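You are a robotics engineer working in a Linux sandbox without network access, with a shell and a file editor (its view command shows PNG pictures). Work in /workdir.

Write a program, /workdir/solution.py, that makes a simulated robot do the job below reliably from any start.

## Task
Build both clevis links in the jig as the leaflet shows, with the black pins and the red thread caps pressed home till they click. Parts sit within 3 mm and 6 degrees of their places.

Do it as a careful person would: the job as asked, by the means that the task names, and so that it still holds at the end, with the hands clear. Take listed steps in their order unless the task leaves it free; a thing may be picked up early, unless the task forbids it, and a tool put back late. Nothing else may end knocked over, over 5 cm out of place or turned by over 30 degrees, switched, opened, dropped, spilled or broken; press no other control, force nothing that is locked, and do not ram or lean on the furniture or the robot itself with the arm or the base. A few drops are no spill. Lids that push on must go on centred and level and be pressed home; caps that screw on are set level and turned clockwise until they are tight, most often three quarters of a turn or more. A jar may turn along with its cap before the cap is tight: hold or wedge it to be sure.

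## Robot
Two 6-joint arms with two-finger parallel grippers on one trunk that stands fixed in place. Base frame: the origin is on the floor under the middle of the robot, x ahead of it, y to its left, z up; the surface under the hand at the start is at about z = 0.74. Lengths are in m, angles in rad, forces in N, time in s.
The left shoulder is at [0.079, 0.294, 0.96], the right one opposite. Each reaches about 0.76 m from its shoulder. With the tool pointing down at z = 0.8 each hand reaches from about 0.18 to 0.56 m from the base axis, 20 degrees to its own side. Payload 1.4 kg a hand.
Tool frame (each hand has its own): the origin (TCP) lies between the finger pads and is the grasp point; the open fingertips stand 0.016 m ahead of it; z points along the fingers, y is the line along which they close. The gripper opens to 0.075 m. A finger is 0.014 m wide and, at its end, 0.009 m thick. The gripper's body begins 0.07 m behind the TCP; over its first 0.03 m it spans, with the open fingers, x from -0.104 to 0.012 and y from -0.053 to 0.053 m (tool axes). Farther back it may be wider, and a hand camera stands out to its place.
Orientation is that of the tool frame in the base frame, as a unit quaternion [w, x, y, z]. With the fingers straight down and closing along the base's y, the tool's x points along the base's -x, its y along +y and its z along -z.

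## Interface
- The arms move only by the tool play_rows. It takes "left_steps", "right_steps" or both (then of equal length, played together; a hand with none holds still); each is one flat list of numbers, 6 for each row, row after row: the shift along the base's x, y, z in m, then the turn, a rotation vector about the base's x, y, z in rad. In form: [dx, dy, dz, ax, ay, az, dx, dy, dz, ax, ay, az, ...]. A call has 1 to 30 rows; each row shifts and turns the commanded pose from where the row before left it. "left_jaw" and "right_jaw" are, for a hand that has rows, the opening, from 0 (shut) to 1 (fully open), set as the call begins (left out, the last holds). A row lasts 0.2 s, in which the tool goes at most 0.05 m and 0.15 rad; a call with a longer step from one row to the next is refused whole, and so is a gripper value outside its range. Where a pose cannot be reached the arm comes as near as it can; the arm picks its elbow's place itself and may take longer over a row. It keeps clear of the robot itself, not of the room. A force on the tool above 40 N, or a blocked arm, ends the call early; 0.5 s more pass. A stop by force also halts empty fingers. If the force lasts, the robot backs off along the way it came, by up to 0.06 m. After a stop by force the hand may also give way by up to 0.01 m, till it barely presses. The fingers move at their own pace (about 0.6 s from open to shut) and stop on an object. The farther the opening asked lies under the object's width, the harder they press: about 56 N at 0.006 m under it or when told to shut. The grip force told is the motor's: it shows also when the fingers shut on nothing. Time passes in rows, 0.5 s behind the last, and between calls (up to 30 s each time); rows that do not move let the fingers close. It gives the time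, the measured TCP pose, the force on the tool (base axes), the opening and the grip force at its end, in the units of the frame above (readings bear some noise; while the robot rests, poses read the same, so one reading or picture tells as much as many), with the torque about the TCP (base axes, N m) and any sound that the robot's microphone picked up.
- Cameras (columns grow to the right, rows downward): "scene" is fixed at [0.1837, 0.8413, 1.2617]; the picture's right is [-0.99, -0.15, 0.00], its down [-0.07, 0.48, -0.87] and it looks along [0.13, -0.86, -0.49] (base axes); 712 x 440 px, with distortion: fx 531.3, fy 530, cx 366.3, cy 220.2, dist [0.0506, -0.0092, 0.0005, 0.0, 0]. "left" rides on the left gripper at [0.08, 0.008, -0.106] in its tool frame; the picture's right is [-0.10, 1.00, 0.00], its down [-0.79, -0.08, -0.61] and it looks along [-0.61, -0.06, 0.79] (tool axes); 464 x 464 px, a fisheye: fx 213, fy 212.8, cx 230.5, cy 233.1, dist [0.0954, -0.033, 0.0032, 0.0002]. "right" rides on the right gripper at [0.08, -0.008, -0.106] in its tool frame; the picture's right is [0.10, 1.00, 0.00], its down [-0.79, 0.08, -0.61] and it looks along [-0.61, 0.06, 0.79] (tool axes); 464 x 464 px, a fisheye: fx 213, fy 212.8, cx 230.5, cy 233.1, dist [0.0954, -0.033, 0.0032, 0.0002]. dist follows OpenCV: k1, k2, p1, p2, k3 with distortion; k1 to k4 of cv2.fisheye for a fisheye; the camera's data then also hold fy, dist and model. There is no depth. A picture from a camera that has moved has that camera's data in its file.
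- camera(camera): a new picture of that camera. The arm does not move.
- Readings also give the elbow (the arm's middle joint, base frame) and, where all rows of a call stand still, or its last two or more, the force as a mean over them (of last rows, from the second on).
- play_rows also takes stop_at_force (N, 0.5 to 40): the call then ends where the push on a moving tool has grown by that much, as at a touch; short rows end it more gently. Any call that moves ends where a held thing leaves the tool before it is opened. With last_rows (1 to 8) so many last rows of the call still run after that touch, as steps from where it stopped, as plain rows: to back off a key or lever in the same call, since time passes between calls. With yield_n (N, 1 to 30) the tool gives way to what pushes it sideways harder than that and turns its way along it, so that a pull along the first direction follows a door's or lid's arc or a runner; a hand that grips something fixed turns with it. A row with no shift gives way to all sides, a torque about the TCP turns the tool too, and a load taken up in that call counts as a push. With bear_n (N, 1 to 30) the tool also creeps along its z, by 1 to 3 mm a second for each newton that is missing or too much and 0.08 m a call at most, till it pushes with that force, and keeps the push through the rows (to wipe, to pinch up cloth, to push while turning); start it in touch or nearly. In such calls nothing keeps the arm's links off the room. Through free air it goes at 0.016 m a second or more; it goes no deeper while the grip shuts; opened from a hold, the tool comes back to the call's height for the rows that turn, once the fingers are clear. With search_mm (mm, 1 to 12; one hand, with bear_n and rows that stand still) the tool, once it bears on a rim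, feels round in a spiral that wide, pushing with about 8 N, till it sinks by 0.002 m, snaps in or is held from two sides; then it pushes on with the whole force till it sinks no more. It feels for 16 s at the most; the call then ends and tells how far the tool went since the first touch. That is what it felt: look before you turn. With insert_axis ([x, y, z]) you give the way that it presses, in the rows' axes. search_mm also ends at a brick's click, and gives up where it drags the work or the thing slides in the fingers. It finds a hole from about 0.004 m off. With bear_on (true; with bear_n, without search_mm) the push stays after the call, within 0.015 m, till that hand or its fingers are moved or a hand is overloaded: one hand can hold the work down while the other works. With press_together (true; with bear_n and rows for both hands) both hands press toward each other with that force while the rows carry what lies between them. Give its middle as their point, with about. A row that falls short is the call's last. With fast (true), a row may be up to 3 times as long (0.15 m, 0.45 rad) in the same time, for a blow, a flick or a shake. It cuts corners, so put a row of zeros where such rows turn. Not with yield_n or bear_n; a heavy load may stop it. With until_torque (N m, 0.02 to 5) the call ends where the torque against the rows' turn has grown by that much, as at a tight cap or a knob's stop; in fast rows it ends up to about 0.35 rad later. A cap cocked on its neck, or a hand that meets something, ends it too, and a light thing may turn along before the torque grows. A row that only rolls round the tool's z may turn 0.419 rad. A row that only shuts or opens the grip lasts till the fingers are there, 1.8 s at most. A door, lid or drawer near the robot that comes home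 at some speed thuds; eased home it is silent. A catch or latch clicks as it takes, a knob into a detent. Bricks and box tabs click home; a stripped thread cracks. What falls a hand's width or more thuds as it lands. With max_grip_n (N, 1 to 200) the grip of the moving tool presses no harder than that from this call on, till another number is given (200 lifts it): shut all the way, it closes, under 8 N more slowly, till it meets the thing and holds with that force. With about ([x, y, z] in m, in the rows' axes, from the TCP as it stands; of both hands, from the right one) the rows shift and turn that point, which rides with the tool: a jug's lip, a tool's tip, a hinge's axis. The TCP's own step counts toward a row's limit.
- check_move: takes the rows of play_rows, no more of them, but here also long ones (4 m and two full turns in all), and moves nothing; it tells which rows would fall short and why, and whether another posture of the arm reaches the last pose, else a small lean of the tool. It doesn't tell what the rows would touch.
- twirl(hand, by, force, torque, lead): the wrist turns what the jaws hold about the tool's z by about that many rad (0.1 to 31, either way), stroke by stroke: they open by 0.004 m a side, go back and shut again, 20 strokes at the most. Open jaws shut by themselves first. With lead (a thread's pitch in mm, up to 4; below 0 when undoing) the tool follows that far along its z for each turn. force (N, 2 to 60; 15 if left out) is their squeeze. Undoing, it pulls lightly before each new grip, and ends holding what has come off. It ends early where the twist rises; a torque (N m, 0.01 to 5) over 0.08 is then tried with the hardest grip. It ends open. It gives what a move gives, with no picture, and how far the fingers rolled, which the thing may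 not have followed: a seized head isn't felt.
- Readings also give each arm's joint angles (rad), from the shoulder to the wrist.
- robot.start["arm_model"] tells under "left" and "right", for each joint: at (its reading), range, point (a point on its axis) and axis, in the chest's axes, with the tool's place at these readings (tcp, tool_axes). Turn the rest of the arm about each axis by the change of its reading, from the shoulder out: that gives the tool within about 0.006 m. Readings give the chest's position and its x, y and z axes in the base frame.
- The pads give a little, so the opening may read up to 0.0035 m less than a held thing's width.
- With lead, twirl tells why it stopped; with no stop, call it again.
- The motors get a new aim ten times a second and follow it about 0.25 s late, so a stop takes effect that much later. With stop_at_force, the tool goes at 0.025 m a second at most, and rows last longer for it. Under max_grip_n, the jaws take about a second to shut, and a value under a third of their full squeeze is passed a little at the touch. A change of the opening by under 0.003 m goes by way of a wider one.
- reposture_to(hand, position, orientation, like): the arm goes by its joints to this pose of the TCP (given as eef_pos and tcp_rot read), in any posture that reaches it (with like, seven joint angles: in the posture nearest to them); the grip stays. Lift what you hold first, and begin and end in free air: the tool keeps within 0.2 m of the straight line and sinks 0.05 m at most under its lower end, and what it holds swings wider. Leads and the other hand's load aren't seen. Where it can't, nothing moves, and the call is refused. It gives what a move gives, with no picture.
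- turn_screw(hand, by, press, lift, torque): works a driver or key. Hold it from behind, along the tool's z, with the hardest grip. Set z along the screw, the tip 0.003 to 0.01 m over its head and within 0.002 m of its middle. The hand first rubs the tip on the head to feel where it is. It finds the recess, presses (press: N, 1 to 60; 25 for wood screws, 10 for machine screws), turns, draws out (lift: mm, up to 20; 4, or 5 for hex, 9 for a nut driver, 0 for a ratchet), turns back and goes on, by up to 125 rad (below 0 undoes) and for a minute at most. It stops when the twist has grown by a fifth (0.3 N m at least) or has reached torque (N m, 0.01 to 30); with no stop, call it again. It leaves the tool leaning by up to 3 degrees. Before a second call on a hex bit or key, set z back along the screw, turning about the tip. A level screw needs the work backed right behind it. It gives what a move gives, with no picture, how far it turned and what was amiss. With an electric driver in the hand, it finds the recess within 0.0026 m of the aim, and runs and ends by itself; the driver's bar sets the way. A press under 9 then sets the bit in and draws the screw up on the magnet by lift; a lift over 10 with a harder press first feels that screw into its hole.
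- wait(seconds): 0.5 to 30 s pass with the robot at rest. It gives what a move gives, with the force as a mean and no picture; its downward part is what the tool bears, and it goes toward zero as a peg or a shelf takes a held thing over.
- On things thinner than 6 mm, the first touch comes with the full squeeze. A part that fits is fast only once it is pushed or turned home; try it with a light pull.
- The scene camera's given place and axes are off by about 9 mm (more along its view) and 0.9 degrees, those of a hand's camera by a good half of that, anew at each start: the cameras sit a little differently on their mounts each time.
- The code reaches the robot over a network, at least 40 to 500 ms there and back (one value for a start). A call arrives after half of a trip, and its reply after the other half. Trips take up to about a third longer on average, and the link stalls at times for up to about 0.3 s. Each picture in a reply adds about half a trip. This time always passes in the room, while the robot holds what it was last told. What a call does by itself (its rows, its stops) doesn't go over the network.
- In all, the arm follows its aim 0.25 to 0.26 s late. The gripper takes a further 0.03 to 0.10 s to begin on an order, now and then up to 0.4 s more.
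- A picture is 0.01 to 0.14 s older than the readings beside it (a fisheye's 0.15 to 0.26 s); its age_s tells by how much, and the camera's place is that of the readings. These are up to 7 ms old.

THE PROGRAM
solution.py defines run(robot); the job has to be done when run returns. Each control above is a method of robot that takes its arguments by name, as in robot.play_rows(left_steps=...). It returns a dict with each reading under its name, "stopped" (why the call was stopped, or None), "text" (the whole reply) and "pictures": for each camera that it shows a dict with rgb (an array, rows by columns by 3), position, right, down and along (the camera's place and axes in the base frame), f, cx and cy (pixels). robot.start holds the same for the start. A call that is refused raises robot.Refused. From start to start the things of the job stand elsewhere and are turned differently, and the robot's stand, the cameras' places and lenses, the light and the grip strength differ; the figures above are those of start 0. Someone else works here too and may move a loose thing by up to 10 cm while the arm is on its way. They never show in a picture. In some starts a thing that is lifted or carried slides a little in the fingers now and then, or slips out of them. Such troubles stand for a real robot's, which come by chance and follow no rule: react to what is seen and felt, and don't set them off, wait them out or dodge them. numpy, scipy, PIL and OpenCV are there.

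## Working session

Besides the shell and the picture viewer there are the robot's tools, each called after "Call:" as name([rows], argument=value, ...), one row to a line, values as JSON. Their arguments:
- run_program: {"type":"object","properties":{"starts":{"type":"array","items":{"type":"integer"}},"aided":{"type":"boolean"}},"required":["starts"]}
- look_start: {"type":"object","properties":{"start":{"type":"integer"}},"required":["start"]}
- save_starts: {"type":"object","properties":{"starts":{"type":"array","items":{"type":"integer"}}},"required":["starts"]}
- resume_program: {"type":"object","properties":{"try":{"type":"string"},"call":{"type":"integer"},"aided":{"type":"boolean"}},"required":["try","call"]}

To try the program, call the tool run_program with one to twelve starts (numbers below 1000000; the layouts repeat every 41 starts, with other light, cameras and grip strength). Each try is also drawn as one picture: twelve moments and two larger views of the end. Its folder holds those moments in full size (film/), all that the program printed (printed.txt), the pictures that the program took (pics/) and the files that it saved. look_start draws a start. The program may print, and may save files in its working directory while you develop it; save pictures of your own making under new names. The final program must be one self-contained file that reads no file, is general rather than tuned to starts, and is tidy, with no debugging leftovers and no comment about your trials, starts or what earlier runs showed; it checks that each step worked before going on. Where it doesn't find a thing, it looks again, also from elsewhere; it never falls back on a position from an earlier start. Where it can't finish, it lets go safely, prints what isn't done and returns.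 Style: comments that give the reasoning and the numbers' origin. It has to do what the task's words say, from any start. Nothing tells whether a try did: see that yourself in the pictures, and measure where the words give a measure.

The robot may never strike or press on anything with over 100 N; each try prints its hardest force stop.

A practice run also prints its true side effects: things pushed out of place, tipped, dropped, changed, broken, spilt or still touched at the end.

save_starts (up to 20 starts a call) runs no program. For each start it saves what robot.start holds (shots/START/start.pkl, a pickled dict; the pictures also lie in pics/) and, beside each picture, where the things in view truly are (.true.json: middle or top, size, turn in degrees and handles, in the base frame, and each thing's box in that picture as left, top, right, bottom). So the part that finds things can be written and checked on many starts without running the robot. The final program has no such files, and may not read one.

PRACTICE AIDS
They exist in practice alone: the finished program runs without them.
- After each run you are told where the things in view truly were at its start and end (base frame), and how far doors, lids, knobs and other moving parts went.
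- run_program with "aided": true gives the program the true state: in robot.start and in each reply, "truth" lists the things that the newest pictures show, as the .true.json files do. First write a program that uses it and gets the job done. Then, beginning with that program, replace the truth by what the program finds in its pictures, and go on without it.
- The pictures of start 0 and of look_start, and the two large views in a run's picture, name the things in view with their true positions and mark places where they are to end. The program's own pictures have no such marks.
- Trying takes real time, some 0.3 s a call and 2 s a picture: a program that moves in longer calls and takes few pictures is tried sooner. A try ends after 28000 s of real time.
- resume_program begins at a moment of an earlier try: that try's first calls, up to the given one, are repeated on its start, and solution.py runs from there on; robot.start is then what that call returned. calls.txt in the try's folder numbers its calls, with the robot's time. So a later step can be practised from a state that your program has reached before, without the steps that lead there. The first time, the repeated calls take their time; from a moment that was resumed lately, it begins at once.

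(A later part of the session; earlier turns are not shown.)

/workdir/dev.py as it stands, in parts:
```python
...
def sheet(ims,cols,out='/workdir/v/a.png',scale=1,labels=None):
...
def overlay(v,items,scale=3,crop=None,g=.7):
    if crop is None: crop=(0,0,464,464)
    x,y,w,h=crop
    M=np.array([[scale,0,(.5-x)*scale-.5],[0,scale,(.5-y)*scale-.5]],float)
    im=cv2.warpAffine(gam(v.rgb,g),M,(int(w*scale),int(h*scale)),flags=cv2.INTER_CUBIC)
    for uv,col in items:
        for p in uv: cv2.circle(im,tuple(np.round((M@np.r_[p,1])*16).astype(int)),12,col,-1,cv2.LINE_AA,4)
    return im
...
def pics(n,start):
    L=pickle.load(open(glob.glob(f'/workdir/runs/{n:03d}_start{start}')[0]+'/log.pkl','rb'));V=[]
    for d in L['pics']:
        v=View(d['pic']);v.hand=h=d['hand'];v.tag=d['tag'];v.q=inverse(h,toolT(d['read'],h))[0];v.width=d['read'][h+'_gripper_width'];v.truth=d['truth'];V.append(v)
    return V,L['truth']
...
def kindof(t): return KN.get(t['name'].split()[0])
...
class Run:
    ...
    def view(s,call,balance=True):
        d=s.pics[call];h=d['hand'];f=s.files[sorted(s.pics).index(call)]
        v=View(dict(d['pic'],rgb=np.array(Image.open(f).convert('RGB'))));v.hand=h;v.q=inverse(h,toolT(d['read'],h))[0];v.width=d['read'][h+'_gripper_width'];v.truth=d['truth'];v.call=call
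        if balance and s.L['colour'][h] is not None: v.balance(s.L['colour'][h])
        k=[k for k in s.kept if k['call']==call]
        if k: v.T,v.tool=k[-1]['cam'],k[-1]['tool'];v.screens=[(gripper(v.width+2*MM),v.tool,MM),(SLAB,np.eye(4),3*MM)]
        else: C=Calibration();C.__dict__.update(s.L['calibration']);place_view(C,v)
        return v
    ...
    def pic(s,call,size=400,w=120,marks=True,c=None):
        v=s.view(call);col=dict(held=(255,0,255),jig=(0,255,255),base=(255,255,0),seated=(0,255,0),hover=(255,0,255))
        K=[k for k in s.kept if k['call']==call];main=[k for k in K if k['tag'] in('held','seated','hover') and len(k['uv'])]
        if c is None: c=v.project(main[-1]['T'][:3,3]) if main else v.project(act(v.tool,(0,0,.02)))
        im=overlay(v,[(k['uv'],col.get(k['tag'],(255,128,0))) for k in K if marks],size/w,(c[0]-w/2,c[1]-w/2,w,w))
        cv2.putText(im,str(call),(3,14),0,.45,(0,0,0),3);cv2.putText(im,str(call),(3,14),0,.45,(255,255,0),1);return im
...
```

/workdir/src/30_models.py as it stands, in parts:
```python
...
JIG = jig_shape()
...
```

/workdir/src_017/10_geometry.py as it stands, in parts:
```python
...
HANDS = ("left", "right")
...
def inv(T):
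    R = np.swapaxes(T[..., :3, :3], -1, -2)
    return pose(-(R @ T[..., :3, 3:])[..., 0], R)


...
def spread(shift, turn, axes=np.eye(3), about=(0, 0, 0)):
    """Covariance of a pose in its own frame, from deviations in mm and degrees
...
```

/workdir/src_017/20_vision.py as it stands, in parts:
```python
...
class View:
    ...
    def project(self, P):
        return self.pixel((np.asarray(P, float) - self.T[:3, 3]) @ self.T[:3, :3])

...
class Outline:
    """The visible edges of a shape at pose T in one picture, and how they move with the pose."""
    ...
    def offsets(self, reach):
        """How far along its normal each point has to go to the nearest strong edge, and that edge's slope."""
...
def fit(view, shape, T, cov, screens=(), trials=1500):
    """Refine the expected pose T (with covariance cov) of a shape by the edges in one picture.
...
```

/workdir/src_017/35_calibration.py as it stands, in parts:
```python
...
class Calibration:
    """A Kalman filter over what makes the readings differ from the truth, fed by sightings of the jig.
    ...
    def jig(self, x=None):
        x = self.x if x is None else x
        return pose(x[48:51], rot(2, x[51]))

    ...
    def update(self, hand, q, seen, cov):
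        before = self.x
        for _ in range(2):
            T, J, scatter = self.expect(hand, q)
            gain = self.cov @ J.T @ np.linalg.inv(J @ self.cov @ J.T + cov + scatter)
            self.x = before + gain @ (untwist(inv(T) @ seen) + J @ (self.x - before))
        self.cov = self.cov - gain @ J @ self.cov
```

View /workdir/v/a.png

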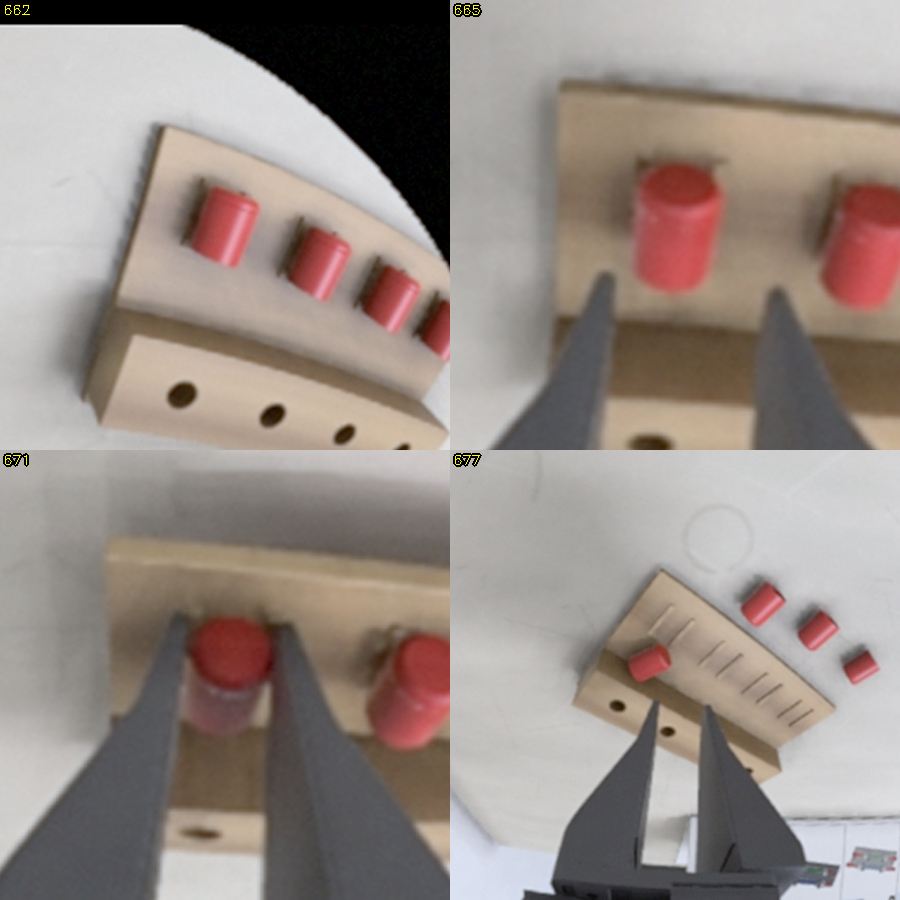

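```bash
cd /workdir; export OMP_NUM_THREADS=1; ls runs | grep -E "^01[78]"; cat > exp/t41.py <<'E'
# lens errors (f scale, cx, cy, k1) from jig pictures, pooled per start and hand
exec(open('/workdir/dev.py').read())
np.set_printoptions(precision=2)
for st in sys.argv[2:]:
    R=Run(int(sys.argv[1]),int(st));C=Calibration();C.__dict__.update(R.L['calibration'])
    for hand in HANDS:
        H=np.zeros((4,4));g=np.zeros(4);n=0
        calls=[c for c in sorted(R.pics) if R.pics[c]['hand']==hand]
        jc=[k['call'] for k in R.kept if k['tag']=='jig' and k['call'] in calls]
        use=[c for c in calls if c<31]+jc[:40:4]
        for c in use:
            v=R.view(c);K=[k for k in R.kept if k['call']==c and k['tag']=='jig']
            f=fit(v,JIG,K[0]['T'] if K else C.jig(),spread(3,1),trials=500)
            if f.match<.75 or f.length<500: continue
            o=Outline(v,JIG,f.T,v.screens);off,h=o.offsets(2.0)
            d=o.uv-v.c;r2=(d*d).sum(1)/213**2
            J=np.c_[np.einsum('ni,nij->nj',o.normal,o.flow),np.sign(h),(o.normal*d).sum(1)*.01,o.normal,(o.normal*d).sum(1)*r2*.01]
            w=o.length/8/.09*h**2/(h**2+25)/(1+(off/.5)**2)
            A=J.T@(J*w[:,None]);b=J.T@(w*off);A[6,6]+=25
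            S=np.linalg.solve(A[:7,:7],np.c_[A[:7,7:],b[:7]])
            H+=A[7:,7:]-A[7:,:7]@S[:,:4];g+=b[7:]-A[7:,:7]@S[:,4];n+=1
        if n:
            print(st,hand[0],n,'f%%/cx/cy',np.linalg.solve(H[:3,:3],g[:3]),'+-',np.sqrt(np.diag(np.linalg.inv(H[:3,:3]))),' with k1',np.linalg.solve(H,g),'f',v.f)
E
python3 exp/t41.py 18 19; python3 exp/t41.py 17 $(ls runs | grep ^017 | sed 's/.*start//' | head -4)
```

```text
017_start12
017_start16
017_start20
017_start27
017_start3
017_start4
017_start7
017_start8
018_start0
018_start11
018_start14
018_start16
018_start19
018_start20
018_start27
018_start3
018_start38
018_start4
018_start7
018_start8
19 l 6 f%%/cx/cy [ 0.16  0.27 -0.52] +- [0.5  1.45 1.53]  with k1 [ 0.19  0.2  -0.72 -0.04] f [213.  212.8]
19 r 8 f%%/cx/cy [ 0.44 -0.59  2.1 ] +- [0.2  0.86 0.87]  with k1 [ 0.44 -0.6   2.1  -0.01] f [213.  212.8]
12 l 5 f%%/cx/cy [0.35 3.04 0.74] +- [0.71 1.94 2.29]  with k1 [0.26 2.96 1.   0.06] f [213.  212.8]
12 r 7 f%%/cx/cy [ 0.12 -0.31  0.1 ] +- [0.25 0.74 0.87]  with k1 [ 0.17 -0.32  0.05 -0.04] f [213.  212.8]
16 l 8 f%%/cx/cy [-0.32 -0.11 -0.23] +- [0.31 1.07 1.3 ]  with k1 [-0.19 -0.57 -1.13 -0.28] f [213.  212.8]
16 r 6 f%%/cx/cy [-0.18 -0.21 -0.46] +- [0.48 1.5  1.58]  with k1 [ 0.03 -0.2  -0.96 -0.23] f [213.  212.8]
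20 l 10 f%%/cx/cy [-0.23 -0.87 -0.52] +- [0.17 0.65 0.6 ]  with k1 [-0.1  -0.82 -0.8  -0.1 ] f [213.  212.8]
20 r 8 f%%/cx/cy [0.05 1.51 0.25] +- [0.22 0.93 0.8 ]  with k1 [-0.15  1.51  0.1   0.13] f [213.  212.8]
27 l 8 f%%/cx/cy [-0.07 -0.4   0.9 ] +- [0.27 0.73 0.86]  with k1 [ 0.53 -0.28  0.49 -0.27] f [213.  212.8]
27 r 3 f%%/cx/cy [0.39 3.04 0.08] +- [0.7  1.78 1.99]  with k1 [ 0.39  3.04  0.08 -0.  ] f [213.  212.8]
```

```bash
cd /workdir; export OMP_NUM_THREADS=1; W=130 ./lg 18 19 441 552 " (jig|base|held|line_up) " | head -70;  W=130 ./lg 18 19 453 475 " (advance|BLOCKED) " | head -30
```

```text
 441  948 HOME ('pin', 'blue', 1)
 441  948 MOVE ('pin', 'blue', -1) left cost 1.7 w17 [0.67 0.01 0.76] -20/0/50 direct
 441  948 lookout -20/0/50 parallax 34 steep 43
 443  953 first [-1.02 -2.34 -0. 0.09 0.3 0. ] True
 446  958 hover [ 0.4 -0.18 -0.51 0.08 0.21 -0. ] m0.97 s0.71 l121
 446  958 hover [ 1.92 1. -1.73 0.14 0.24 0. ] m0.94 s0.69 l157
 449  966 settle [-0.65 0.81 -0.83]
 451  971 settle [-1.21 -1.37 -1.95]
 453  976 settle [0.54 0.09 0.82]
 454  977 width 16.50 17.40 [-0.94 0. -0.17 0. 0.14 0. ]
 467 1005 advance [ 0. 0. 23.7] [-0.44 0.51 27.95] []
 467 1005 BLOCKED [-0.44 0.51 27.95] [ 0.9 -0.4 -0.18] -1.00
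 468 1006 advance [-0.44 0.51 33.7 ] [-1.92 -0.83 32.23] []
 473 1017 advance [ 0. 0. 23.7] [ 1.13 0.96 30.87] []
 473 1017 BLOCKED [ 1.13 0.96 30.87] [ 0.9 -0.4 -0.18] -0.50
 474 1018 advance [ 1.13 0.96 33.7 ] [ 0.66 0.66 33.67] []
 483 1038 advance [ 0. 0. 23.7] [ 1.78 -0.53 30.4 ] []
 483 1038 BLOCKED [ 1.78 -0.53 30.4 ] [ 0.9 -0.39 -0.18] -0.50
 484 1039 advance [ 1.78 -0.53 33.7 ] [ 1.48 -0.63 32.64] []
 489 1049 advance [-0.28 -0.64 23.7 ] [ 0.57 1.28 28.85] []
 489 1049 BLOCKED [ 0.57 1.28 28.85] [ 0.9 -0.4 -0.17] 0.00
 490 1051 advance [ 0.57 1.28 33.7 ] [ 1.81 2.29 36.48] []
 499 1070 advance [ 0.28 0.64 23.7 ] [ 1.81 0.55 30.44] []
 499 1070 BLOCKED [ 1.81 0.55 30.44] [ 0.9 -0.4 -0.17] 0.00
 500 1072 advance [ 1.81 0.55 33.7 ] [ 2.38 0.04 34.78] []
 509 1091 advance [ 0. 0. 23.7] [ 0.23 1.41 25.75] []
 510 1093 advance [ 0. 0. 23.7] [ 3.78 1.32 23.54] []
 511 1095 advance [ 0. 0. 13.7] [ 4.31 1.99 22.57] []
 511 1095 BLOCKED [ 4.31 1.99 22.57] [ 0.9 -0.4 -0.16] 0.00
 512 1097 advance [ 4.31 1.99 33.7 ] [ 4.3 3.14 32.55] []
 517 1107 advance [-0.28 -0.64 23.7 ] [ 1.15 0.04 28.88] []
 517 1107 BLOCKED [ 1.15 0.04 28.88] [ 0.9 -0.4 -0.17] 1.50
 518 1109 advance [ 1.15 0.04 33.7 ] [ 1.8 0.39 35.4 ] []
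 527 1128 advance [ 0.28 0.64 23.7 ] [ 0.88 0.25 27.27] []
 527 1128 BLOCKED [ 0.88 0.25 27.27] [ 0.9 -0.4 -0.16] 2.00
 528 1129 advance [ 0.88 0.25 33.7 ] [ 0.89 0.17 34.16] []
 537 1148 advance [-0.52 -1.19 23.7 ] [ 1.84 -0.03 27.17] []
 538 1149 advance [-0.52 -1.19 23.7 ] [ 3.12 0.44 27.36] []
 539 1152 advance [-0.52 -1.19 13.7 ] [ 3.75 0.15 22.05] []
 539 1152 BLOCKED [ 3.75 0.15 22.05] [ 0.9 -0.4 -0.16] 2.00
 540 1155 advance [ 3.75 0.15 33.7 ] [ 4.57 -0.1 31.65] []
 549 1173 advance [ 0.52 1.19 23.7 ] [ 1.61 3.05 29.73] []
 549 1173 BLOCKED [ 1.61 3.05 29.73] [ 0.9 -0.4 -0.16] 2.00
 550 1175 advance [ 1.61 3.05 33.7 ] [ 1.42 1.82 35.25] []
 550 1175 TROUBLE the pin does not go in
 453  976 settle [0.54 0.09 0.82]
 454  977 width 16.50 17.40 [-0.94 0. -0.17 0. 0.14 0. ]
 456  979 held [ 0.15 0.26 0.02 -0.51 1.2 0.62] m0.92 s0.62 l159
 458  985 jig m0.95 l289 [-1.14 -1.12 -0.5 -0.11 0.08 0.13] [0.21 0.26 0.23]
 458  985 held [-0.1 -0.03 -0.1 -0.05 -0.35 0.03] m0.94 s0.73 l157
 458  985 base m0.83 l514 [-0.51 0.25 0.3 0.34 0.05 0.22] blue
 458  985 base m0.82 l250 [-0.92 -0.27 0.02 0.01 -0.2 0.35] fork
 460  989 jig m0.99 l272 [-0.84 -1.28 0.09 -0.03 0.05 0.17] [0.21 0.27 0.24]
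 460  989 held [-0.11 -0.01 0.06 0.1 -0.2 -0.1 ] m0.90 s0.70 l155
 460  989 base m0.82 l522 [-0.52 0.22 0.28 0.29 0.07 0.25] blue
 460  989 base m0.75 l232 [-1.04 -0.23 -0.02 0.05 -0.07 0.63] fork
 460  989 line_up [ 0.9 1.1 -1.35] [-0.37 0.67 -0.12]
 462  993 jig m0.99 l279 [-0.91 -1.08 0.27 0.01 0.14 0.04] [0.2 0.27 0.22]
 462  993 held [ 0.05 -0.02 -0.04 -0.02 0.09 -0. ] m0.93 s0.70 l155
 462  993 base m0.82 l517 [-0.57 0.22 0.27 0.3 0.08 0.21] blue
 462  993 base m0.76 l233 [-0.96 -0.26 -0.02 0.04 -0.03 0.67] fork
 462  993 line_up [-0.87 1.51 0.15] [0.01 0.04 0.09]
 464  997 jig m0.97 l276 [-0.47 -0.38 -0.03 -0.08 0.12 0.14] [0.2 0.24 0.23]
 464  997 held [ 0.16 0.02 -0.1 0.03 0.21 -0.03] m0.94 s0.71 l157
 464  997 base m0.86 l518 [-0.5 0.19 0.33 0.36 0.08 0.24] blue
 464  997 base m0.74 l248 [-0.75 -0.35 0.06 0.01 -0.11 0.9 ] fork
 464  997 line_up [ 0.95 -2.05 0.73] [ 0.34 -0.1 -0.47]
 466 1002 jig m0.98 l275 [-1.25 -1.42 0.09 -0.03 0.14 0.1 ] [0.2 0.27 0.23]
 466 1002 held [-0.1 -0.03 0.03 -0.03 -0.09 0.04] m0.94 s0.72 l157
 466 1002 base m0.85 l517 [-0.55 0.26 0.31 0.35 0.04 0.09] blue
 466 1002 base m0.74 l237 [-0.68 -0.4 -0.04 0.02 0.03 0.9 ] fork
 466 1002 line_up [-0.77 2.41 0.86] [-0.2 -0.24 0.2 ]
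 470 1010 jig m0.99 l266 [-0.62 -0.97 -0.21 -0.1 0.09 0.17] [0.2 0.26 0.24]
 470 1010 held [ 0.02 -0. 0.08 0.05 0.06 -0.09] m0.93 s0.73 l155
 470 1010 base m0.85 l516 [-0.5 0.2 0.29 0.38 0.13 0.27] blue
```

```bash
cd /workdir; export OMP_NUM_THREADS=1; W=130 ./lg 18 19 384 400 " xx " | head -30;  W=130 ./lg 18 19 609 660 " (jig|base|line_up) " | head -50; cat > /tmp/a.py <<'E'
exec(open('/workdir/dev.py').read())
R=Run(18,19)
cs=[c for c in R.pics if 384<c<=400];print(cs)
for c in cs: print(c,[(np.round(np.array(t['centre'])*1000,1),t.get('tilt')) for t in R.pics[c]['truth'] if kindof(t)=='pin'])
for t in R.L['texts']:
    if 388<=t[0]<=396: print(t[0],len(t[2].get('right_steps',[]))//6,[l for l in t[3].split('\n') if l.startswith(('right_eef','right_force','right_grip'))])
sheet([R.pic(cs[0],400,130),R.pic(cs[1],400,130)],2)
E
python3 /tmp/a.py
```

```text
 384  823 HOME ('pin', 'green', -1)
 384  823 MOVE ('pin', 'green', 1) right cost 1.4 w17 [ 0.66 -0.05 0.76] 30/0/44 direct
 384  823 lookout 30/0/50 parallax 38 steep 49
 386  828 first [ 2.23 -0.78 0. 0.2 0.42 -0. ] True
 389  833 hover [-0.37 0.02 0.22 0.04 0.44 -0. ] m0.92 s0.78 l158
 389  833 hover [-2.52 1.24 -1.5 -0.1 0.27 0.01] m0.94 s0.74 l165
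 392  841 settle [-1.59 -0.8 -2.19]
 394  846 settle [ 0.34 0.77 -0.09]
 395  847 width 0.10 17.40 [-0.44 0. 0.53 -0. -0.52 -0. ]
 395  847 TROUBLE the fingers did not get the pin
 400  857 search pin [ 0.67 -0.05 0.78] right ['pin', 'pin', 'cap', 'cap', 'cap', 'cap', 'pin']
 400  857 MOVE ('pin', 'blue', 1) left cost 1.5 w17 [0.63 0.04 0.76] -10/-1/38 direct
 609 1299 HOME ('pin', 'green', 1)
 609 1299 MOVE ('pin', 'blue', -1) right cost 2.2 w17 [ 0.64 -0.05 0.75] 1/0/37 direct
 610 1303 lookout 0/0/40 parallax 40 steep 41
 612 1307 first [ 1.69 -0.82 -0.05 -0.98 -0.76 0.2 ] True
 615 1312 hover [ 0.19 0.16 -0.23 -1.13 -0.06 0.15] m0.98 s0.75 l147
 615 1312 hover [-0.38 -1.07 -0.41 -1. 0.4 0.44] m0.98 s0.85 l110
 618 1319 settle [ 0.08 -0.14 1.36]
 620 1324 settle [-0.16 -0.93 1.28]
 622 1329 settle [-2.77 -1.62 -3.67]
 624 1334 settle [1.32 0.55 1.09]
 625 1336 width 16.50 17.40 [-1.73 0. -0.08 -0. -0.22 -0. ]
 627 1337 held [ 0.16 -0.01 0.36 -0.02 0.06 -0. ] m1.00 s0.76 l99
 629 1344 held [-0.11 -0.03 -0.03 0.23 -0.74 0.17] m0.97 s0.75 l96
 631 1348 held [-0. 0.09 0.09 -0.09 0.14 -0.1 ] m0.98 s0.77 l96
 633 1352 held [-0. -0.02 -0. -0. -0.05 0. ] m0.98 s0.78 l96
 635 1356 held [-0.02 -0.14 -0.07 0.21 -0.11 0.22] m0.98 s0.76 l96
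 637 1360 held [ 0.03 0.09 0.04 -0.13 0.11 -0.13] m0.98 s0.74 l96
 638 1363 advance [ 0. 0. 23.7] [-0.43 1.35 26.15] []
 639 1365 advance [ 0. 0. 23.7] [ 1.07 -0.79 24.54] []
 640 1367 advance [ 0. 0. 13.7] [ 0.25 -0.95 14.67] []
 641 1369 advance [0. 0. 2.67] [0.18 0.02 8.4 ] []
 642 1371 advance [0 0 2] [-1.07 -0.35 8.63] []
 643 1373 advance [0 0 2] [-0.86 -0.23 8.56] []
 644 1375 press 5 [ 0.13 -0.73 6.33 0.3 0.86 -0.08] []
 645 1377 press 8 [-0.75 0.16 5.13 0.21 0.92 -0.05] []
 646 1379 press 11 [-0.87 -0.81 4.65 0.29 0.85 -0.08] []
 649 1384 PUSH right -75/0/0 29.70
 654 1397 settle [1.33 0.63 2.15]
 656 1402 settle [-0.5 0.2 0.38]
 657 1405 TEXT ['heard: snap']
 660 1409 HOME ('pin', 'blue', -1)
 660 1409 MOVE ('cap', 'blue', -1) right cost 2.1 w16 [ 0.49 -0.35 0.76] -25/0/12 direct
 660 1409 lookout -25/0/12 parallax 44 steep 27
[386, 389, 400]
386 [(array([355., -48., 768.]), 0), (array([634.,  50., 761.]), 0), (array([671., -35., 761.]), 0), (array([682.,  22., 761.]), 0)]
389 [(array([355., -48., 768.]), 0), (array([634.,  50., 761.]), 0), (array([671., -35., 761.]), 0), (array([682.,  22., 761.]), 0)]
400 [(array([355., -48., 768.]), 0), (array([634.,  50., 761.]), 0), (array([652., -36., 748.]), 82), (array([682.,  22., 761.]), 0)]
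388 3 ['right_eef_pos: [0.6471, -0.0469, 0.8244]', 'right_force: [-0.9, -0.7, 0.6]', 'right_gripper_width: 0.0253']
390 3 ['right_eef_pos: [0.6542, -0.0367, 0.8153]', 'right_force: [-2.6, -2.2, -0.3]', 'right_gripper_width: 0.0253']
391 13 ['right_eef_pos: [0.6632, -0.032, 0.8002]', 'right_force: [2.0, 1.5, -0.8]', 'right_gripper_width: 0.0253']
392 3 ['right_eef_pos: [0.6664, -0.0317, 0.7995]', 'right_force: [-3.2, -1.4, -0.3]', 'right_gripper_width: 0.0253']
393 11 ['right_eef_pos: [0.6639, -0.032, 0.7988]', 'right_force: [10.3, 3.4, -2.2]', 'right_gripper_width: 0.0253']
394 2 ['right_eef_pos: [0.6646, -0.0333, 0.7972]', 'right_force: [2.7, 1.7, 0.0]', 'right_gripper_width: 0.0253']
395 2 ['right_eef_pos: [0.6647, -0.0332, 0.7948]', 'right_force: [2.6, 1.0, -0.5]', 'right_gripper_width: 0.0001']
396 2 ['right_eef_pos: [0.6644, -0.0327, 0.7945]', 'right_force: [-0.6, -0.6, 0.1]', 'right_gripper_width: 0.0001']
```

View /workdir/v/a.png

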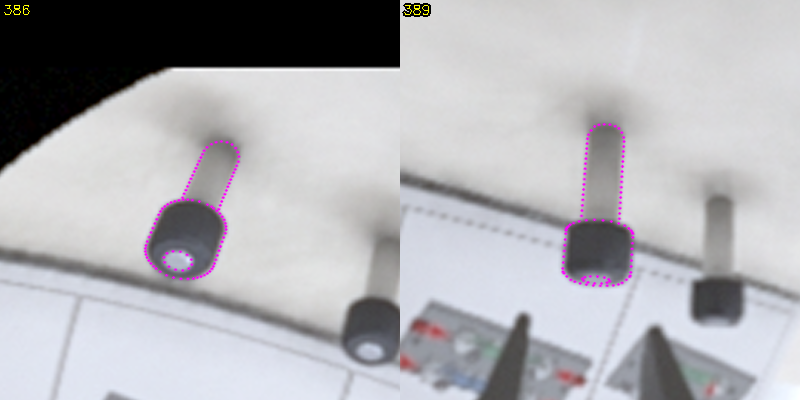

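```bash
cd /workdir; export OMP_NUM_THREADS=1; cat > /tmp/a.py <<'E'
exec(open('/workdir/dev.py').read())
R=Run(18,19);last={}
for c in sorted(R.pics):
    for t in R.pics[c]['truth']:
        p=np.array(t['centre'])*1000
        if kindof(t) in('fork','green','blue') and 330<p[0]<460 and abs(p[1])<120 and p[2]<768:
            k=(kindof(t),p[0]>395,p[1]>0) if kindof(t)=='fork' else kindof(t)
            v=np.r_[p,t['yaw'],t.get('tilt',0)]
            if k not in last or np.abs(v-last[k]).max()>2.5: print(c,k,v);last[k]=v
E
python3 /tmp/a.py; grep -E "MOVE|PUSH" runs/018_start19/log.txt | cut -c1-110 | sed -n '8,40p'
```

```text
60 blue [435.   0. 763.  90.   0.]
86 green [355.   0. 763. -90.   0.]
167 green [355.   0. 763. -93.   0.]
224 ('fork', np.False_, np.True_) [353. 113. 765.  47.  90.]
226 ('fork', np.False_, np.True_) [355. 112. 766.  39.  90.]
236 ('fork', np.False_, np.True_) [355. 104. 764.  90.  90.]
243 ('fork', np.False_, np.True_) [355.  69. 764.  89.  90.]
268 ('fork', np.True_, np.True_) [438. 111. 764.  83.  90.]
275 ('fork', np.True_, np.True_) [435.  81. 764.  89.  90.]
293 ('fork', np.False_, np.False_) [ 354. -110.  764.  -77.   91.]
306 ('fork', np.False_, np.False_) [356. -99. 764. -89.  90.]
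313 ('fork', np.False_, np.False_) [355. -70. 764. -90.  90.]
347 ('fork', np.True_, np.False_) [ 436. -112.  764.  -88.   90.]
354 ('fork', np.True_, np.False_) [436. -82. 764. -93.  90.]
356 ('fork', np.True_, np.False_) [436. -82. 764. -90.  90.]
418 ('fork', np.True_, np.True_) [435.  81. 764.  78.  90.]
424 ('fork', np.True_, np.True_) [435.  81. 764.  90.  90.]
428 ('fork', np.True_, np.True_) [435.  81. 764.  85.  90.]
432 ('fork', np.True_, np.True_) [435.  81. 764.  79.  90.]
443 ('fork', np.True_, np.True_) [435.  83. 764.  89.  90.]
464 ('fork', np.True_, np.False_) [435. -82. 764. -94.  90.]
466 ('fork', np.True_, np.False_) [435. -82. 764. -90.  90.]
470 ('fork', np.True_, np.False_) [435. -83. 764. -94.  90.]
472 ('fork', np.True_, np.False_) [435. -84. 764. -90.  90.]
478 ('fork', np.True_, np.False_) [435. -84. 764. -86.  90.]
480 ('fork', np.True_, np.False_) [435. -84. 764. -96.  90.]
482 ('fork', np.True_, np.False_) [435. -84. 764. -89.  90.]
492 ('fork', np.True_, np.False_) [435. -86. 764. -80.  90.]
494 ('fork', np.True_, np.False_) [435. -88. 764. -97.  90.]
496 ('fork', np.True_, np.False_) [435. -88. 764. -94.  90.]
498 ('fork', np.True_, np.False_) [ 435.  -88.  764. -100.   90.]
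502 ('fork', np.True_, np.False_) [435. -88. 764. -89.  90.]
504 ('fork', np.True_, np.False_) [434. -89. 764. -85.  90.]
506 ('fork', np.True_, np.False_) [434. -89. 764. -99.  90.]
508 ('fork', np.True_, np.False_) [434. -89. 764. -94.  90.]
514 ('fork', np.True_, np.False_) [435. -91. 764. -91.  90.]
524 ('fork', np.True_, np.False_) [ 435.  -91.  764. -102.   90.]
532 ('fork', np.True_, np.False_) [435. -90. 764. -87.  90.]
534 ('fork', np.True_, np.False_) [435. -90. 764. -90.  90.]
546 ('fork', np.True_, np.False_) [435. -90. 764. -97.  90.]
560 ('fork', np.True_, np.False_) [435. -90. 764. -89.  90.]
579 ('fork', np.False_, np.True_) [355.  69. 764.  78.  90.]
583 ('fork', np.False_, np.True_) [355.  69. 764.  90.  90.]
600 ('fork', np.False_, np.True_) [355.  70. 764.  85.  90.]
600 green [355.   0. 763. -90.   0.]
600 ('fork', np.False_, np.False_) [355. -71. 764. -79.  90.]
608 ('fork', np.False_, np.True_) [355.  71. 764.  90.  90.]
608 ('fork', np.False_, np.False_) [355. -71. 764. -90.  90.]
612 ('fork', np.False_, np.False_) [ 355.  -71.  764. -107.   90.]
637 ('fork', np.True_, np.False_) [435. -90. 764. -97.  90.]
651 ('fork', np.True_, np.False_) [435. -83. 764. -91.  90.]
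708 ('fork', np.True_, np.False_) [435. -82. 764. -86.  90.]
712 ('fork', np.True_, np.False_) [435. -82. 764. -91.  90.]
716 ('fork', np.True_, np.False_) [435. -82. 764. -85.  90.]
732 ('fork', np.True_, np.False_) [435. -82. 764. -88.  90.]
738 ('fork', np.True_, np.False_) [435. -82. 764. -85.  90.]
742 ('fork', np.True_, np.False_) [435. -82. 764. -93.  90.]
744 ('fork', np.True_, np.False_) [435. -82. 764. -87.  90.]
752 ('fork', np.True_, np.False_) [435. -82. 764. -79.  90.]
754 ('fork', np.True_, np.False_) [435. -82. 764. -82.  90.]
756 ('fork', np.True_, np.False_) [435. -82. 764. -87.  90.]
768 ('fork', np.True_, np.False_) [435. -82. 764. -91.  90.]
 206  450 MOVE ('fork', 'green', 1) left cost 0.3 w24 [0.51 0.12 0.75] -73/0/1 direct
 234  507 PUSH left -1/0/0 30.90
 245  531 MOVE ('fork', 'blue', 1) left cost 0.0 w24 [0.37 0.23 0.75] -75/-1/1 direct
 266  572 PUSH left -1/0/0 27.54
 277  595 MOVE ('fork', 'green', -1) left cost 0.3 w24 [0.55 0.24 0.75] 99/0/9 direct
 304  656 PUSH right -1/0/0 28.60
 315  679 MOVE ('fork', 'blue', -1) left cost 1.2 w24 [0.49 0.23 0.75] 83/1/30 direct
 345  746 PUSH right -1/0/0 28.20
 356  768 MOVE ('pin', 'green', -1) right cost 0.0 w17 [ 0.48 -0.17 0.76] 20/0/-1 direct
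 384  823 MOVE ('pin', 'green', 1) right cost 1.4 w17 [ 0.66 -0.05 0.76] 30/0/44 direct
 400  857 MOVE ('pin', 'blue', 1) left cost 1.5 w17 [0.63 0.04 0.76] -10/-1/38 direct
 441  948 MOVE ('pin', 'blue', -1) left cost 1.7 w17 [0.67 0.01 0.76] -20/0/50 direct
 560 1196 MOVE ('pin', 'green', 1) left cost 2.0 w17 [0.67 0.01 0.76] -20/0/55 direct
 598 1274 PUSH left -120/0/0 29.70
 609 1299 MOVE ('pin', 'blue', -1) right cost 2.2 w17 [ 0.64 -0.05 0.75] 1/0/37 direct
 649 1384 PUSH right -75/0/0 29.70
 660 1409 MOVE ('cap', 'blue', -1) right cost 2.1 w16 [ 0.49 -0.35 0.76] -25/0/12 direct
 677 1441 MOVE ('cap', 'blue', -1) right cost 2.2 w16 [ 0.47 -0.25 0.75] -30/0/0 direct
```

```bash
cd /workdir; export OMP_NUM_THREADS=1; python3 exp/t34.py 17 3 4 7 8 12 16 20 27 > /tmp/t34.txt; python3 - <<'E'
import re,numpy as np
np.set_printoptions(precision=2,suppress=True)
D={}
for l in open('/tmp/t34.txt'):
    w=l.split();a=re.findall(r'\[([^\]]*)\]',l);D.setdefault(w[2],[]).append([float(x) for x in a[0].split()]+[l.count('B')])
for k,v in D.items():
    v=np.array(v);print(k,len(v),'median',np.median(v,0),'mad',1.5*np.median(np.abs(v-np.median(v,0)),0),'blocked share',(v[:,3]>0).mean())
E
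cat exp/t26.py | head -20; grep -c . /tmp/t34.txt; grep cap /tmp/t34.txt
```

```text
bush 31 median [-1.1  0.3  0.   0. ] mad [1.35 0.3  0.3  0.  ] blocked share 0.3225806451612903
pin 13 median [-1.7 -0.1 -0.1  0. ] mad [0.6  0.45 0.45 0.  ] blocked share 0.15384615384615385
cap 7 median [-3.5 -0.3 -0.1  5. ] mad [0.6  0.3  0.15 1.5 ] blocked share 0.8571428571428571
exec(open('/workdir/dev.py').read())
def centre(name,T): return act(T,(.0225,0,0)) if name=='fork' else T[:3,3]
def jig_true(R):
    b=[t for p in R.pics.values() for t in p['truth'] if kindof(t) in NESTS and abs(t['centre'][2]-.763)<6e-4 and abs(abs(t['yaw'])-90)<2]
    c=np.median([np.array(t['centre'])-(NESTS[kindof(t)][0]*MM,0,0) for t in b],0);return pose((c[0],c[1],.752))
def errors(R):
    J=jig_true(R);out={}
    for call,p in R.pics.items():
        K={k['tag']:k for k in R.kept if k['call']==call}
        if 'jig' not in K: continue
        for tag in('held','base','seated'):
            if tag not in K: continue
            k=K[tag];c=act(J@inv(K['jig']['T']),centre(k['name'],k['T']));tr=[t['centre'] for t in p['truth'] if kindof(t)==k['name']]
            if tr:
                d=min((c-t for t in tr),key=np.linalg.norm)/MM
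                if np.linalg.norm(d)<15: out.setdefault((tag,k['name']),[]).append(np.r_[d,d@k['tool'][:3,:3]])
    return J,out
if __name__=='__main__':
  for st in sys.argv[2:]:
    R=Run(int(sys.argv[1]),int(st));J,out=errors(R);print(st,J[:3,3],R.L['calibration']['x'][48:])
51
7 442 cap r ray/up/side [-3.5 -0.4  0.3] xyz [-0.1 -2.4  2.6] BBBBB
7 585 cap r ray/up/side [-3.9 -0.4 -0.1] xyz [ 0.7 -2.7  2.7] BBBBBBBBBB
7 665 cap r ray/up/side [-4.  -0.3  0.3] xyz [ 0.3 -2.9  2.8] BBBBBB
7 738 cap r ray/up/side [-2.7 -0.1 -0.1] xyz [ 0.3 -2.4  1.3] 
12 505 cap r ray/up/side [-3.6  0.2 -0.2] xyz [ 0.4 -2.8  2.2] B
12 536 cap r ray/up/side [-3.3 -0.9 -0.3] xyz [ 0.4 -1.8  2.8] BBBBB
12 577 cap l ray/up/side [-1.9  0.6 -0.1] xyz [ 0.  -0.6  1.9] BBBB
```

```bash
cd /workdir; grep -c "" runs/01[34567]_start*/log.txt 2>/dev/null | tr '\n' ' '; echo; grep -E "left the tool|slipped|SLID\?" runs/01[3478]_start*/log.txt | grep -v TEXT | cut -c1-170 | awk '{k=$1; n[k]++; if(n[k]<=6) print}' | head -50; for s in 3 4 7 8 12 16 20 27; do echo "== $s"; ./lb 17 $s | grep -E "TROUBLE|STUCK|NO MOVE" | cut -c1-90; done
```

```text
runs/013_start3/log.txt:359 runs/013_start4/log.txt:21 runs/013_start7/log.txt:241 runs/013_start8/log.txt:265 runs/014_start12/log.txt:202 runs/014_start20/log.txt:30 runs/014_start3/log.txt:1657 runs/014_start4/log.txt:678 runs/014_start7/log.txt:453 runs/014_start8/log.txt:952 runs/015_start3/log.txt:1 runs/015_start7/log.txt:1 runs/015_start8/log.txt:1 runs/016_start3/log.txt:1 runs/016_start8/log.txt:1 runs/017_start12/log.txt:755 runs/017_start16/log.txt:423 runs/017_start20/log.txt:590 runs/017_start27/log.txt:188 runs/017_start3/log.txt:528 runs/017_start4/log.txt:192 runs/017_start7/log.txt:1033 runs/017_start8/log.txt:724 
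runs/014_start12/log.txt: 188  307 SLID? [ 2.56 0.02 1.67 0.03 0.62 -0.01] m0.00>0.00 s0.01>0.02
runs/014_start20/log.txt:  56  100 SLID? [11.92 -2.24 9.98 1.94 10.68 2.11] m0.01>0.17 s0.03>0.16
runs/014_start20/log.txt:  57  101 above exception, another exception occurred: Traceback (most recent call last): File "solution.py", line 1954, in run job.build() ~~~~~
runs/014_start3/log.txt:  60  112 SLID? [ 2.49 -6.46 -4.97 -7.33 -0.98 -5.29] m0.47>0.63 s0.40>0.46
runs/014_start3/log.txt:  64  118 SLID? [ 0.21 -0.66 -0.93 -0.49 0.33 -0.68] m0.57>0.83 s0.45>0.55
runs/014_start3/log.txt: 137  228 TROUBLE the right arm was stopped: stopped in row 2 (right hand): the held thing left the tool; the commanded pose is now the measured o
runs/014_start3/log.txt: 168  280 SLID? [ 2.15 -0.32 -3.18 0. 13.62 -0.75] m0.49>0.51 s0.42>0.48
runs/014_start3/log.txt: 191  304 SLID? [ 0.88 -0.31 0.87 0.19 -6.95 0.08] m0.44>0.56 s0.43>0.44
runs/014_start3/log.txt: 205  317 SLID? [ 1.86 -0.32 -3.48 0.4 14.18 -1.26] m0.43>0.69 s0.43>0.50
runs/014_start3/log.txt:1080 2137 TROUBLE the right arm was stopped: stopped in row 15 (right hand): the held thing left the tool; the commanded pose is now the measured 
runs/014_start3/log.txt:1124 2223 SLID? [-2.42 0.13 2.93 -0.23 -2.63 0.74] m0.60>0.69 s0.53>0.54
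runs/014_start3/log.txt:1224 2441 SLID? [ 0.05 0.19 -0.25 -0.36 -5.45 -0.33] m0.56>0.77 s0.52>0.56
runs/014_start3/log.txt:1253 2469 SLID? [ 0.78 -0.01 -3.2 0.23 -7.6 0.48] m0.47>0.85 s0.42>0.52
runs/014_start4/log.txt: 126  222 SLID? [-1.18 0.41 2.74 -1.51 -0.08 0.23] m0.66>0.62 s0.51>0.53
runs/014_start4/log.txt: 317  717 SLID? [-0.94 -1.26 1.5 5.32 -0.75 -1.15] m0.64>0.72 s0.44>0.46
runs/014_start4/log.txt: 622 1449 SLID? [ 0.3 -0.44 -9.68 11.16 12.12 -1.59] m0.46>0.67 s0.44>0.57
runs/014_start4/log.txt: 624 1451 SLID? [-3.68 -0.19 -8.12 3.78 10.35 -1.84] m0.43>0.68 s0.40>0.50
runs/014_start7/log.txt: 400  760 SLID? [-0.56 0.03 0.47 0.71 1.95 -0.03] m0.59>0.58 s0.33>0.34
runs/014_start7/log.txt: 410  769 SLID? [-1.28 0.07 0.45 0.89 5.4 0.5 ] m0.49>0.58 s0.34>0.34
runs/014_start7/log.txt: 418  777 SLID? [ 1. -0.11 -1.26 0.72 2.43 1.01] m0.47>0.56 s0.30>0.31
runs/014_start8/log.txt: 199  355 SLID? [-0.74 -0.33 1.99 0.59 0.15 -1.4 ] m0.67>0.76 s0.46>0.49
runs/014_start8/log.txt: 206  367 SLID? [-0.95 -0.36 2.67 0.77 0.3 -1.36] m0.63>0.74 s0.48>0.51
runs/014_start8/log.txt: 219  383 SLID? [-0.66 -0.51 1.84 1.47 0.31 -1.52] m0.60>0.78 s0.51>0.50
runs/014_start8/log.txt: 230  398 SLID? [-0.67 -0.27 1.63 0.19 -0.09 -1.37] m0.63>0.76 s0.47>0.50
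runs/014_start8/log.txt: 244  420 SLID? [-0.74 -0.48 2.34 1.31 0.47 -1.59] m0.61>0.78 s0.50>0.50
runs/014_start8/log.txt: 414  753 SLID? [-3.21 0.08 4.75 -0.22 -3.38 0.19] m0.60>0.61 s0.44>0.46
runs/017_start12/log.txt: 392  670 SLID? [-1.04 0.04 2.44 -0.33 5.98 0.13] m0.71>0.95 s0.66>0.71
runs/017_start12/log.txt: 693 1203 SLID? [ 0.09 -0.04 0.05 0.07 2.55 -0.02] m0.59>0.57 s0.40>0.40
runs/017_start16/log.txt: 167  351 SLID? [-1.12 0.25 0.34 -0.18 4.56 0.43] m0.60>0.60 s0.43>0.45
runs/017_start16/log.txt: 169  357 SLID? [-0.69 0.02 1.46 -0.44 1.41 0.15] m0.58>0.59 s0.42>0.43
runs/017_start20/log.txt: 109  202 SLID? [-0.11 0.16 0.41 -1.3 2.9 -0.43] m0.60>0.69 s0.57>0.57
runs/017_start20/log.txt: 111  205 SLID? [-0.1 0.07 0.11 -0.18 1.46 -0.02] m0.59>0.65 s0.54>0.54
runs/017_start20/log.txt: 113  208 SLID? [-0.04 -0.02 0.55 0.26 -1.85 0.1 ] m0.60>0.66 s0.57>0.58
runs/017_start20/log.txt: 115  212 SLID? [-0.26 -0.15 0.81 -1.29 -9.47 0.06] m0.60>0.60 s0.55>0.56
runs/017_start20/log.txt: 139  248 SLID? [ 0.14 -0.1 -0.49 -2.32 5.88 -0.35] m0.59>0.73 s0.59>0.61
runs/017_start20/log.txt: 171  298 SLID? [ 1.25 0.08 0.33 -0.91 -4.32 -0.19] m0.59>0.57 s0.46>0.51
runs/017_start3/log.txt: 129  247 SLID? [ 0.49 0.09 -0.59 -0.57 -3.89 0.02] m0.58>0.59 s0.48>0.52
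runs/017_start3/log.txt: 189  355 SLID? [-0.26 -0.08 1.95 -0.75 -2.82 0.75] m0.58>0.55 s0.48>0.48
runs/017_start3/log.txt: 191  360 SLID? [-0.87 0.06 1.73 0.05 -3.78 -0.14] m0.54>0.61 s0.47>0.48
runs/017_start3/log.txt: 325  628 TROUBLE the left arm was stopped: stopped in row 11 (left hand): the held thing left the tool; the commanded pose is now the measured on
runs/017_start3/log.txt: 338  654 SLID? [-2.65 -0.84 1.37 -0.03 -1.47 0.81] m0.58>0.58 s0.37>0.38
runs/017_start4/log.txt:  85  176 SLID? [-1.81 -0.3 -0.1 1.51 -7.52 -0.13] m0.60>0.73 s0.53>0.55
runs/017_start4/log.txt:  89  184 SLID? [-1.48 0.17 1.38 -2.74 -5.1 0.05] m0.58>0.65 s0.56>0.56
runs/017_start7/log.txt: 122  256 SLID? [-0.41 -0.25 0.38 0.18 -3.71 0.26] m0.59>0.61 s0.46>0.48
runs/017_start7/log.txt: 499  920 SLID? [-1.3 0.1 2.72 0.14 0.28 0.58] m0.48>0.46 s0.36>0.36
runs/017_start7/log.txt: 529  972 SLID? [-1.31 0.02 1.26 -0.23 -2.29 -0.08] m0.58>0.61 s0.37>0.38
runs/017_start7/log.txt: 535  982 SLID? [-1.29 0. 1.49 -0.14 -2.96 -0.11] m0.59>0.66 s0.38>0.39
runs/017_start7/log.txt: 539  989 SLID? [-0.79 0.02 0.74 -0.18 -1.58 -0.3 ] m0.59>0.66 s0.36>0.37
runs/017_start7/log.txt: 551 1009 SLID? [-0.75 0.02 0.68 -0.32 -1.33 -0.06] m0.59>0.64 s0.35>0.35
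runs/017_start8/log.txt:  88  189 SLID? [-1.67 -0.09 1.41 -0.8 -7.07 0.01] m0.55>0.60 s0.47>0.48
== 3
 37 88 TROUBLE : stopped in row 8 left hand: the force on the tool passed its limit at 40 
 311 590 TROUBLE the fingers did not get the fork
 325 628 TROUBLE : stopped in row 11 left hand: the held thing left the tool; the commande
 368 704 STUCK fork blue 1 22.15
 542 1019 TROUBLE the fingers did not get the pin
 547 1026 NO MOVE pin [pin blue 1] [array[[-0.15 -0.1 -0.98 0.74] [ 0.01 -1. 0.1 -0.22] [-
== 4
 151 299 TROUBLE the fingers did not get the bush
 164 327 TROUBLE : stopped in row 6 right hand: the force on the tool passed its limit at 
 175 348 TROUBLE the fingers did not get the bush
 184 368 NO MOVE bush [bush blue -1] []
 223 504 NO MOVE bush [bush blue -1] []
 261 652 NO MOVE bush [bush blue -1] []
== 7
 84 180 TROUBLE the fingers did not get the bush
 143 300 TROUBLE the fingers do not get down to the bush
 575 1050 TROUBLE the cap does not go in
 655 1184 TROUBLE the cap does not go in
 858 1546 TROUBLE the cap does not go in
== 8
 108 225 TROUBLE the fingers did not get the bush
 228 444 TROUBLE the bush does not go in
 247 483 TROUBLE the fingers did not get the bush
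 332 673 NO MOVE bush [bush green 1] [array[[ 1. 0. 0. 0.51] [-0. 1. 0. 0.03] [-0. -0. 1. 
 394 820 TROUBLE the bush does not lie in the fingers as it should
 676 1380 TROUBLE the pin does not go in
== 12
 61 116 TROUBLE the fingers did not get the green
 153 262 TROUBLE : time: 262.2 left_eef_pos: [0.2831 0.337 1.0786] left_tcp_rot: [0.196 -0
== 16
 151 314 TROUBLE the fingers did not get the bush
 402 823 TROUBLE : time: 823.4 left_eef_pos: [0.2792 0.3319 1.0778] left_tcp_rot: [0.187 -
 421 867 TROUBLE : time: 866.9 left_eef_pos: [0.279 0.3319 1.0778] left_tcp_rot: [0.187 -0
 467 966 NO MOVE pin [pin green -1] []
 470 974 NO MOVE pin [pin green -1] [array[[-0.16 0.03 -0.99 0.51] [-0. -1. -0.03 -0.24] [
 472 978 NO MOVE pin [pin green -1] [array[[-0.15 0.04 -0.99 0.51] [-0.01 -1. -0.04 -0.24]
== 20
 153 269 TROUBLE the bush does not go in
 353 602 NO MOVE bush [bush green -1] []
 393 730 NO MOVE bush [bush green -1] []
 431 854 NO MOVE bush [bush green -1] []
 537 1073 STUCK fork green 1 14.16
 617 1206 STUCK fork green 1 16.20
 617 1206 NO MOVE fork [fork green 1] [array[[-0.01 -1. 0.01 0.35] [ 1. -0.01 0. 0.11] [-0
== 27
 157 304 TROUBLE the fingers did not get the bush
 166 330 NO MOVE bush [bush blue -1] []
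 205 432 NO MOVE bush [bush blue -1] []
 243 539 NO MOVE bush [bush blue -1] []
 246 548 NO MOVE bush [bush blue -1] [array[[ 1. 0. 0. 0.17] [-0. 1. 0. -0.33] [-0. -0. 1.
 252 570 NO MOVE bush [bush blue -1] []
```

```bash
cd /workdir; export OMP_NUM_THREADS=1; cat > /tmp/a.py <<'E'
exec(open('/workdir/dev.py').read())
ims=[]
for n,st in ((18,19),(17,7),(17,12),(17,3),(17,8),(17,16)):
    R=Run(n,st);c=max(R.pics);v=R.view(c);C=Calibration();C.__dict__.update(R.L['calibration'])
    uv=v.project(C.jig()[:3,3]);ims.append(overlay(v,[],1.5,(uv[0]-150,uv[1]-110,300,220),g=1))
sheet(ims,2)
E
python3 /tmp/a.py
```

```text
(no output)
```

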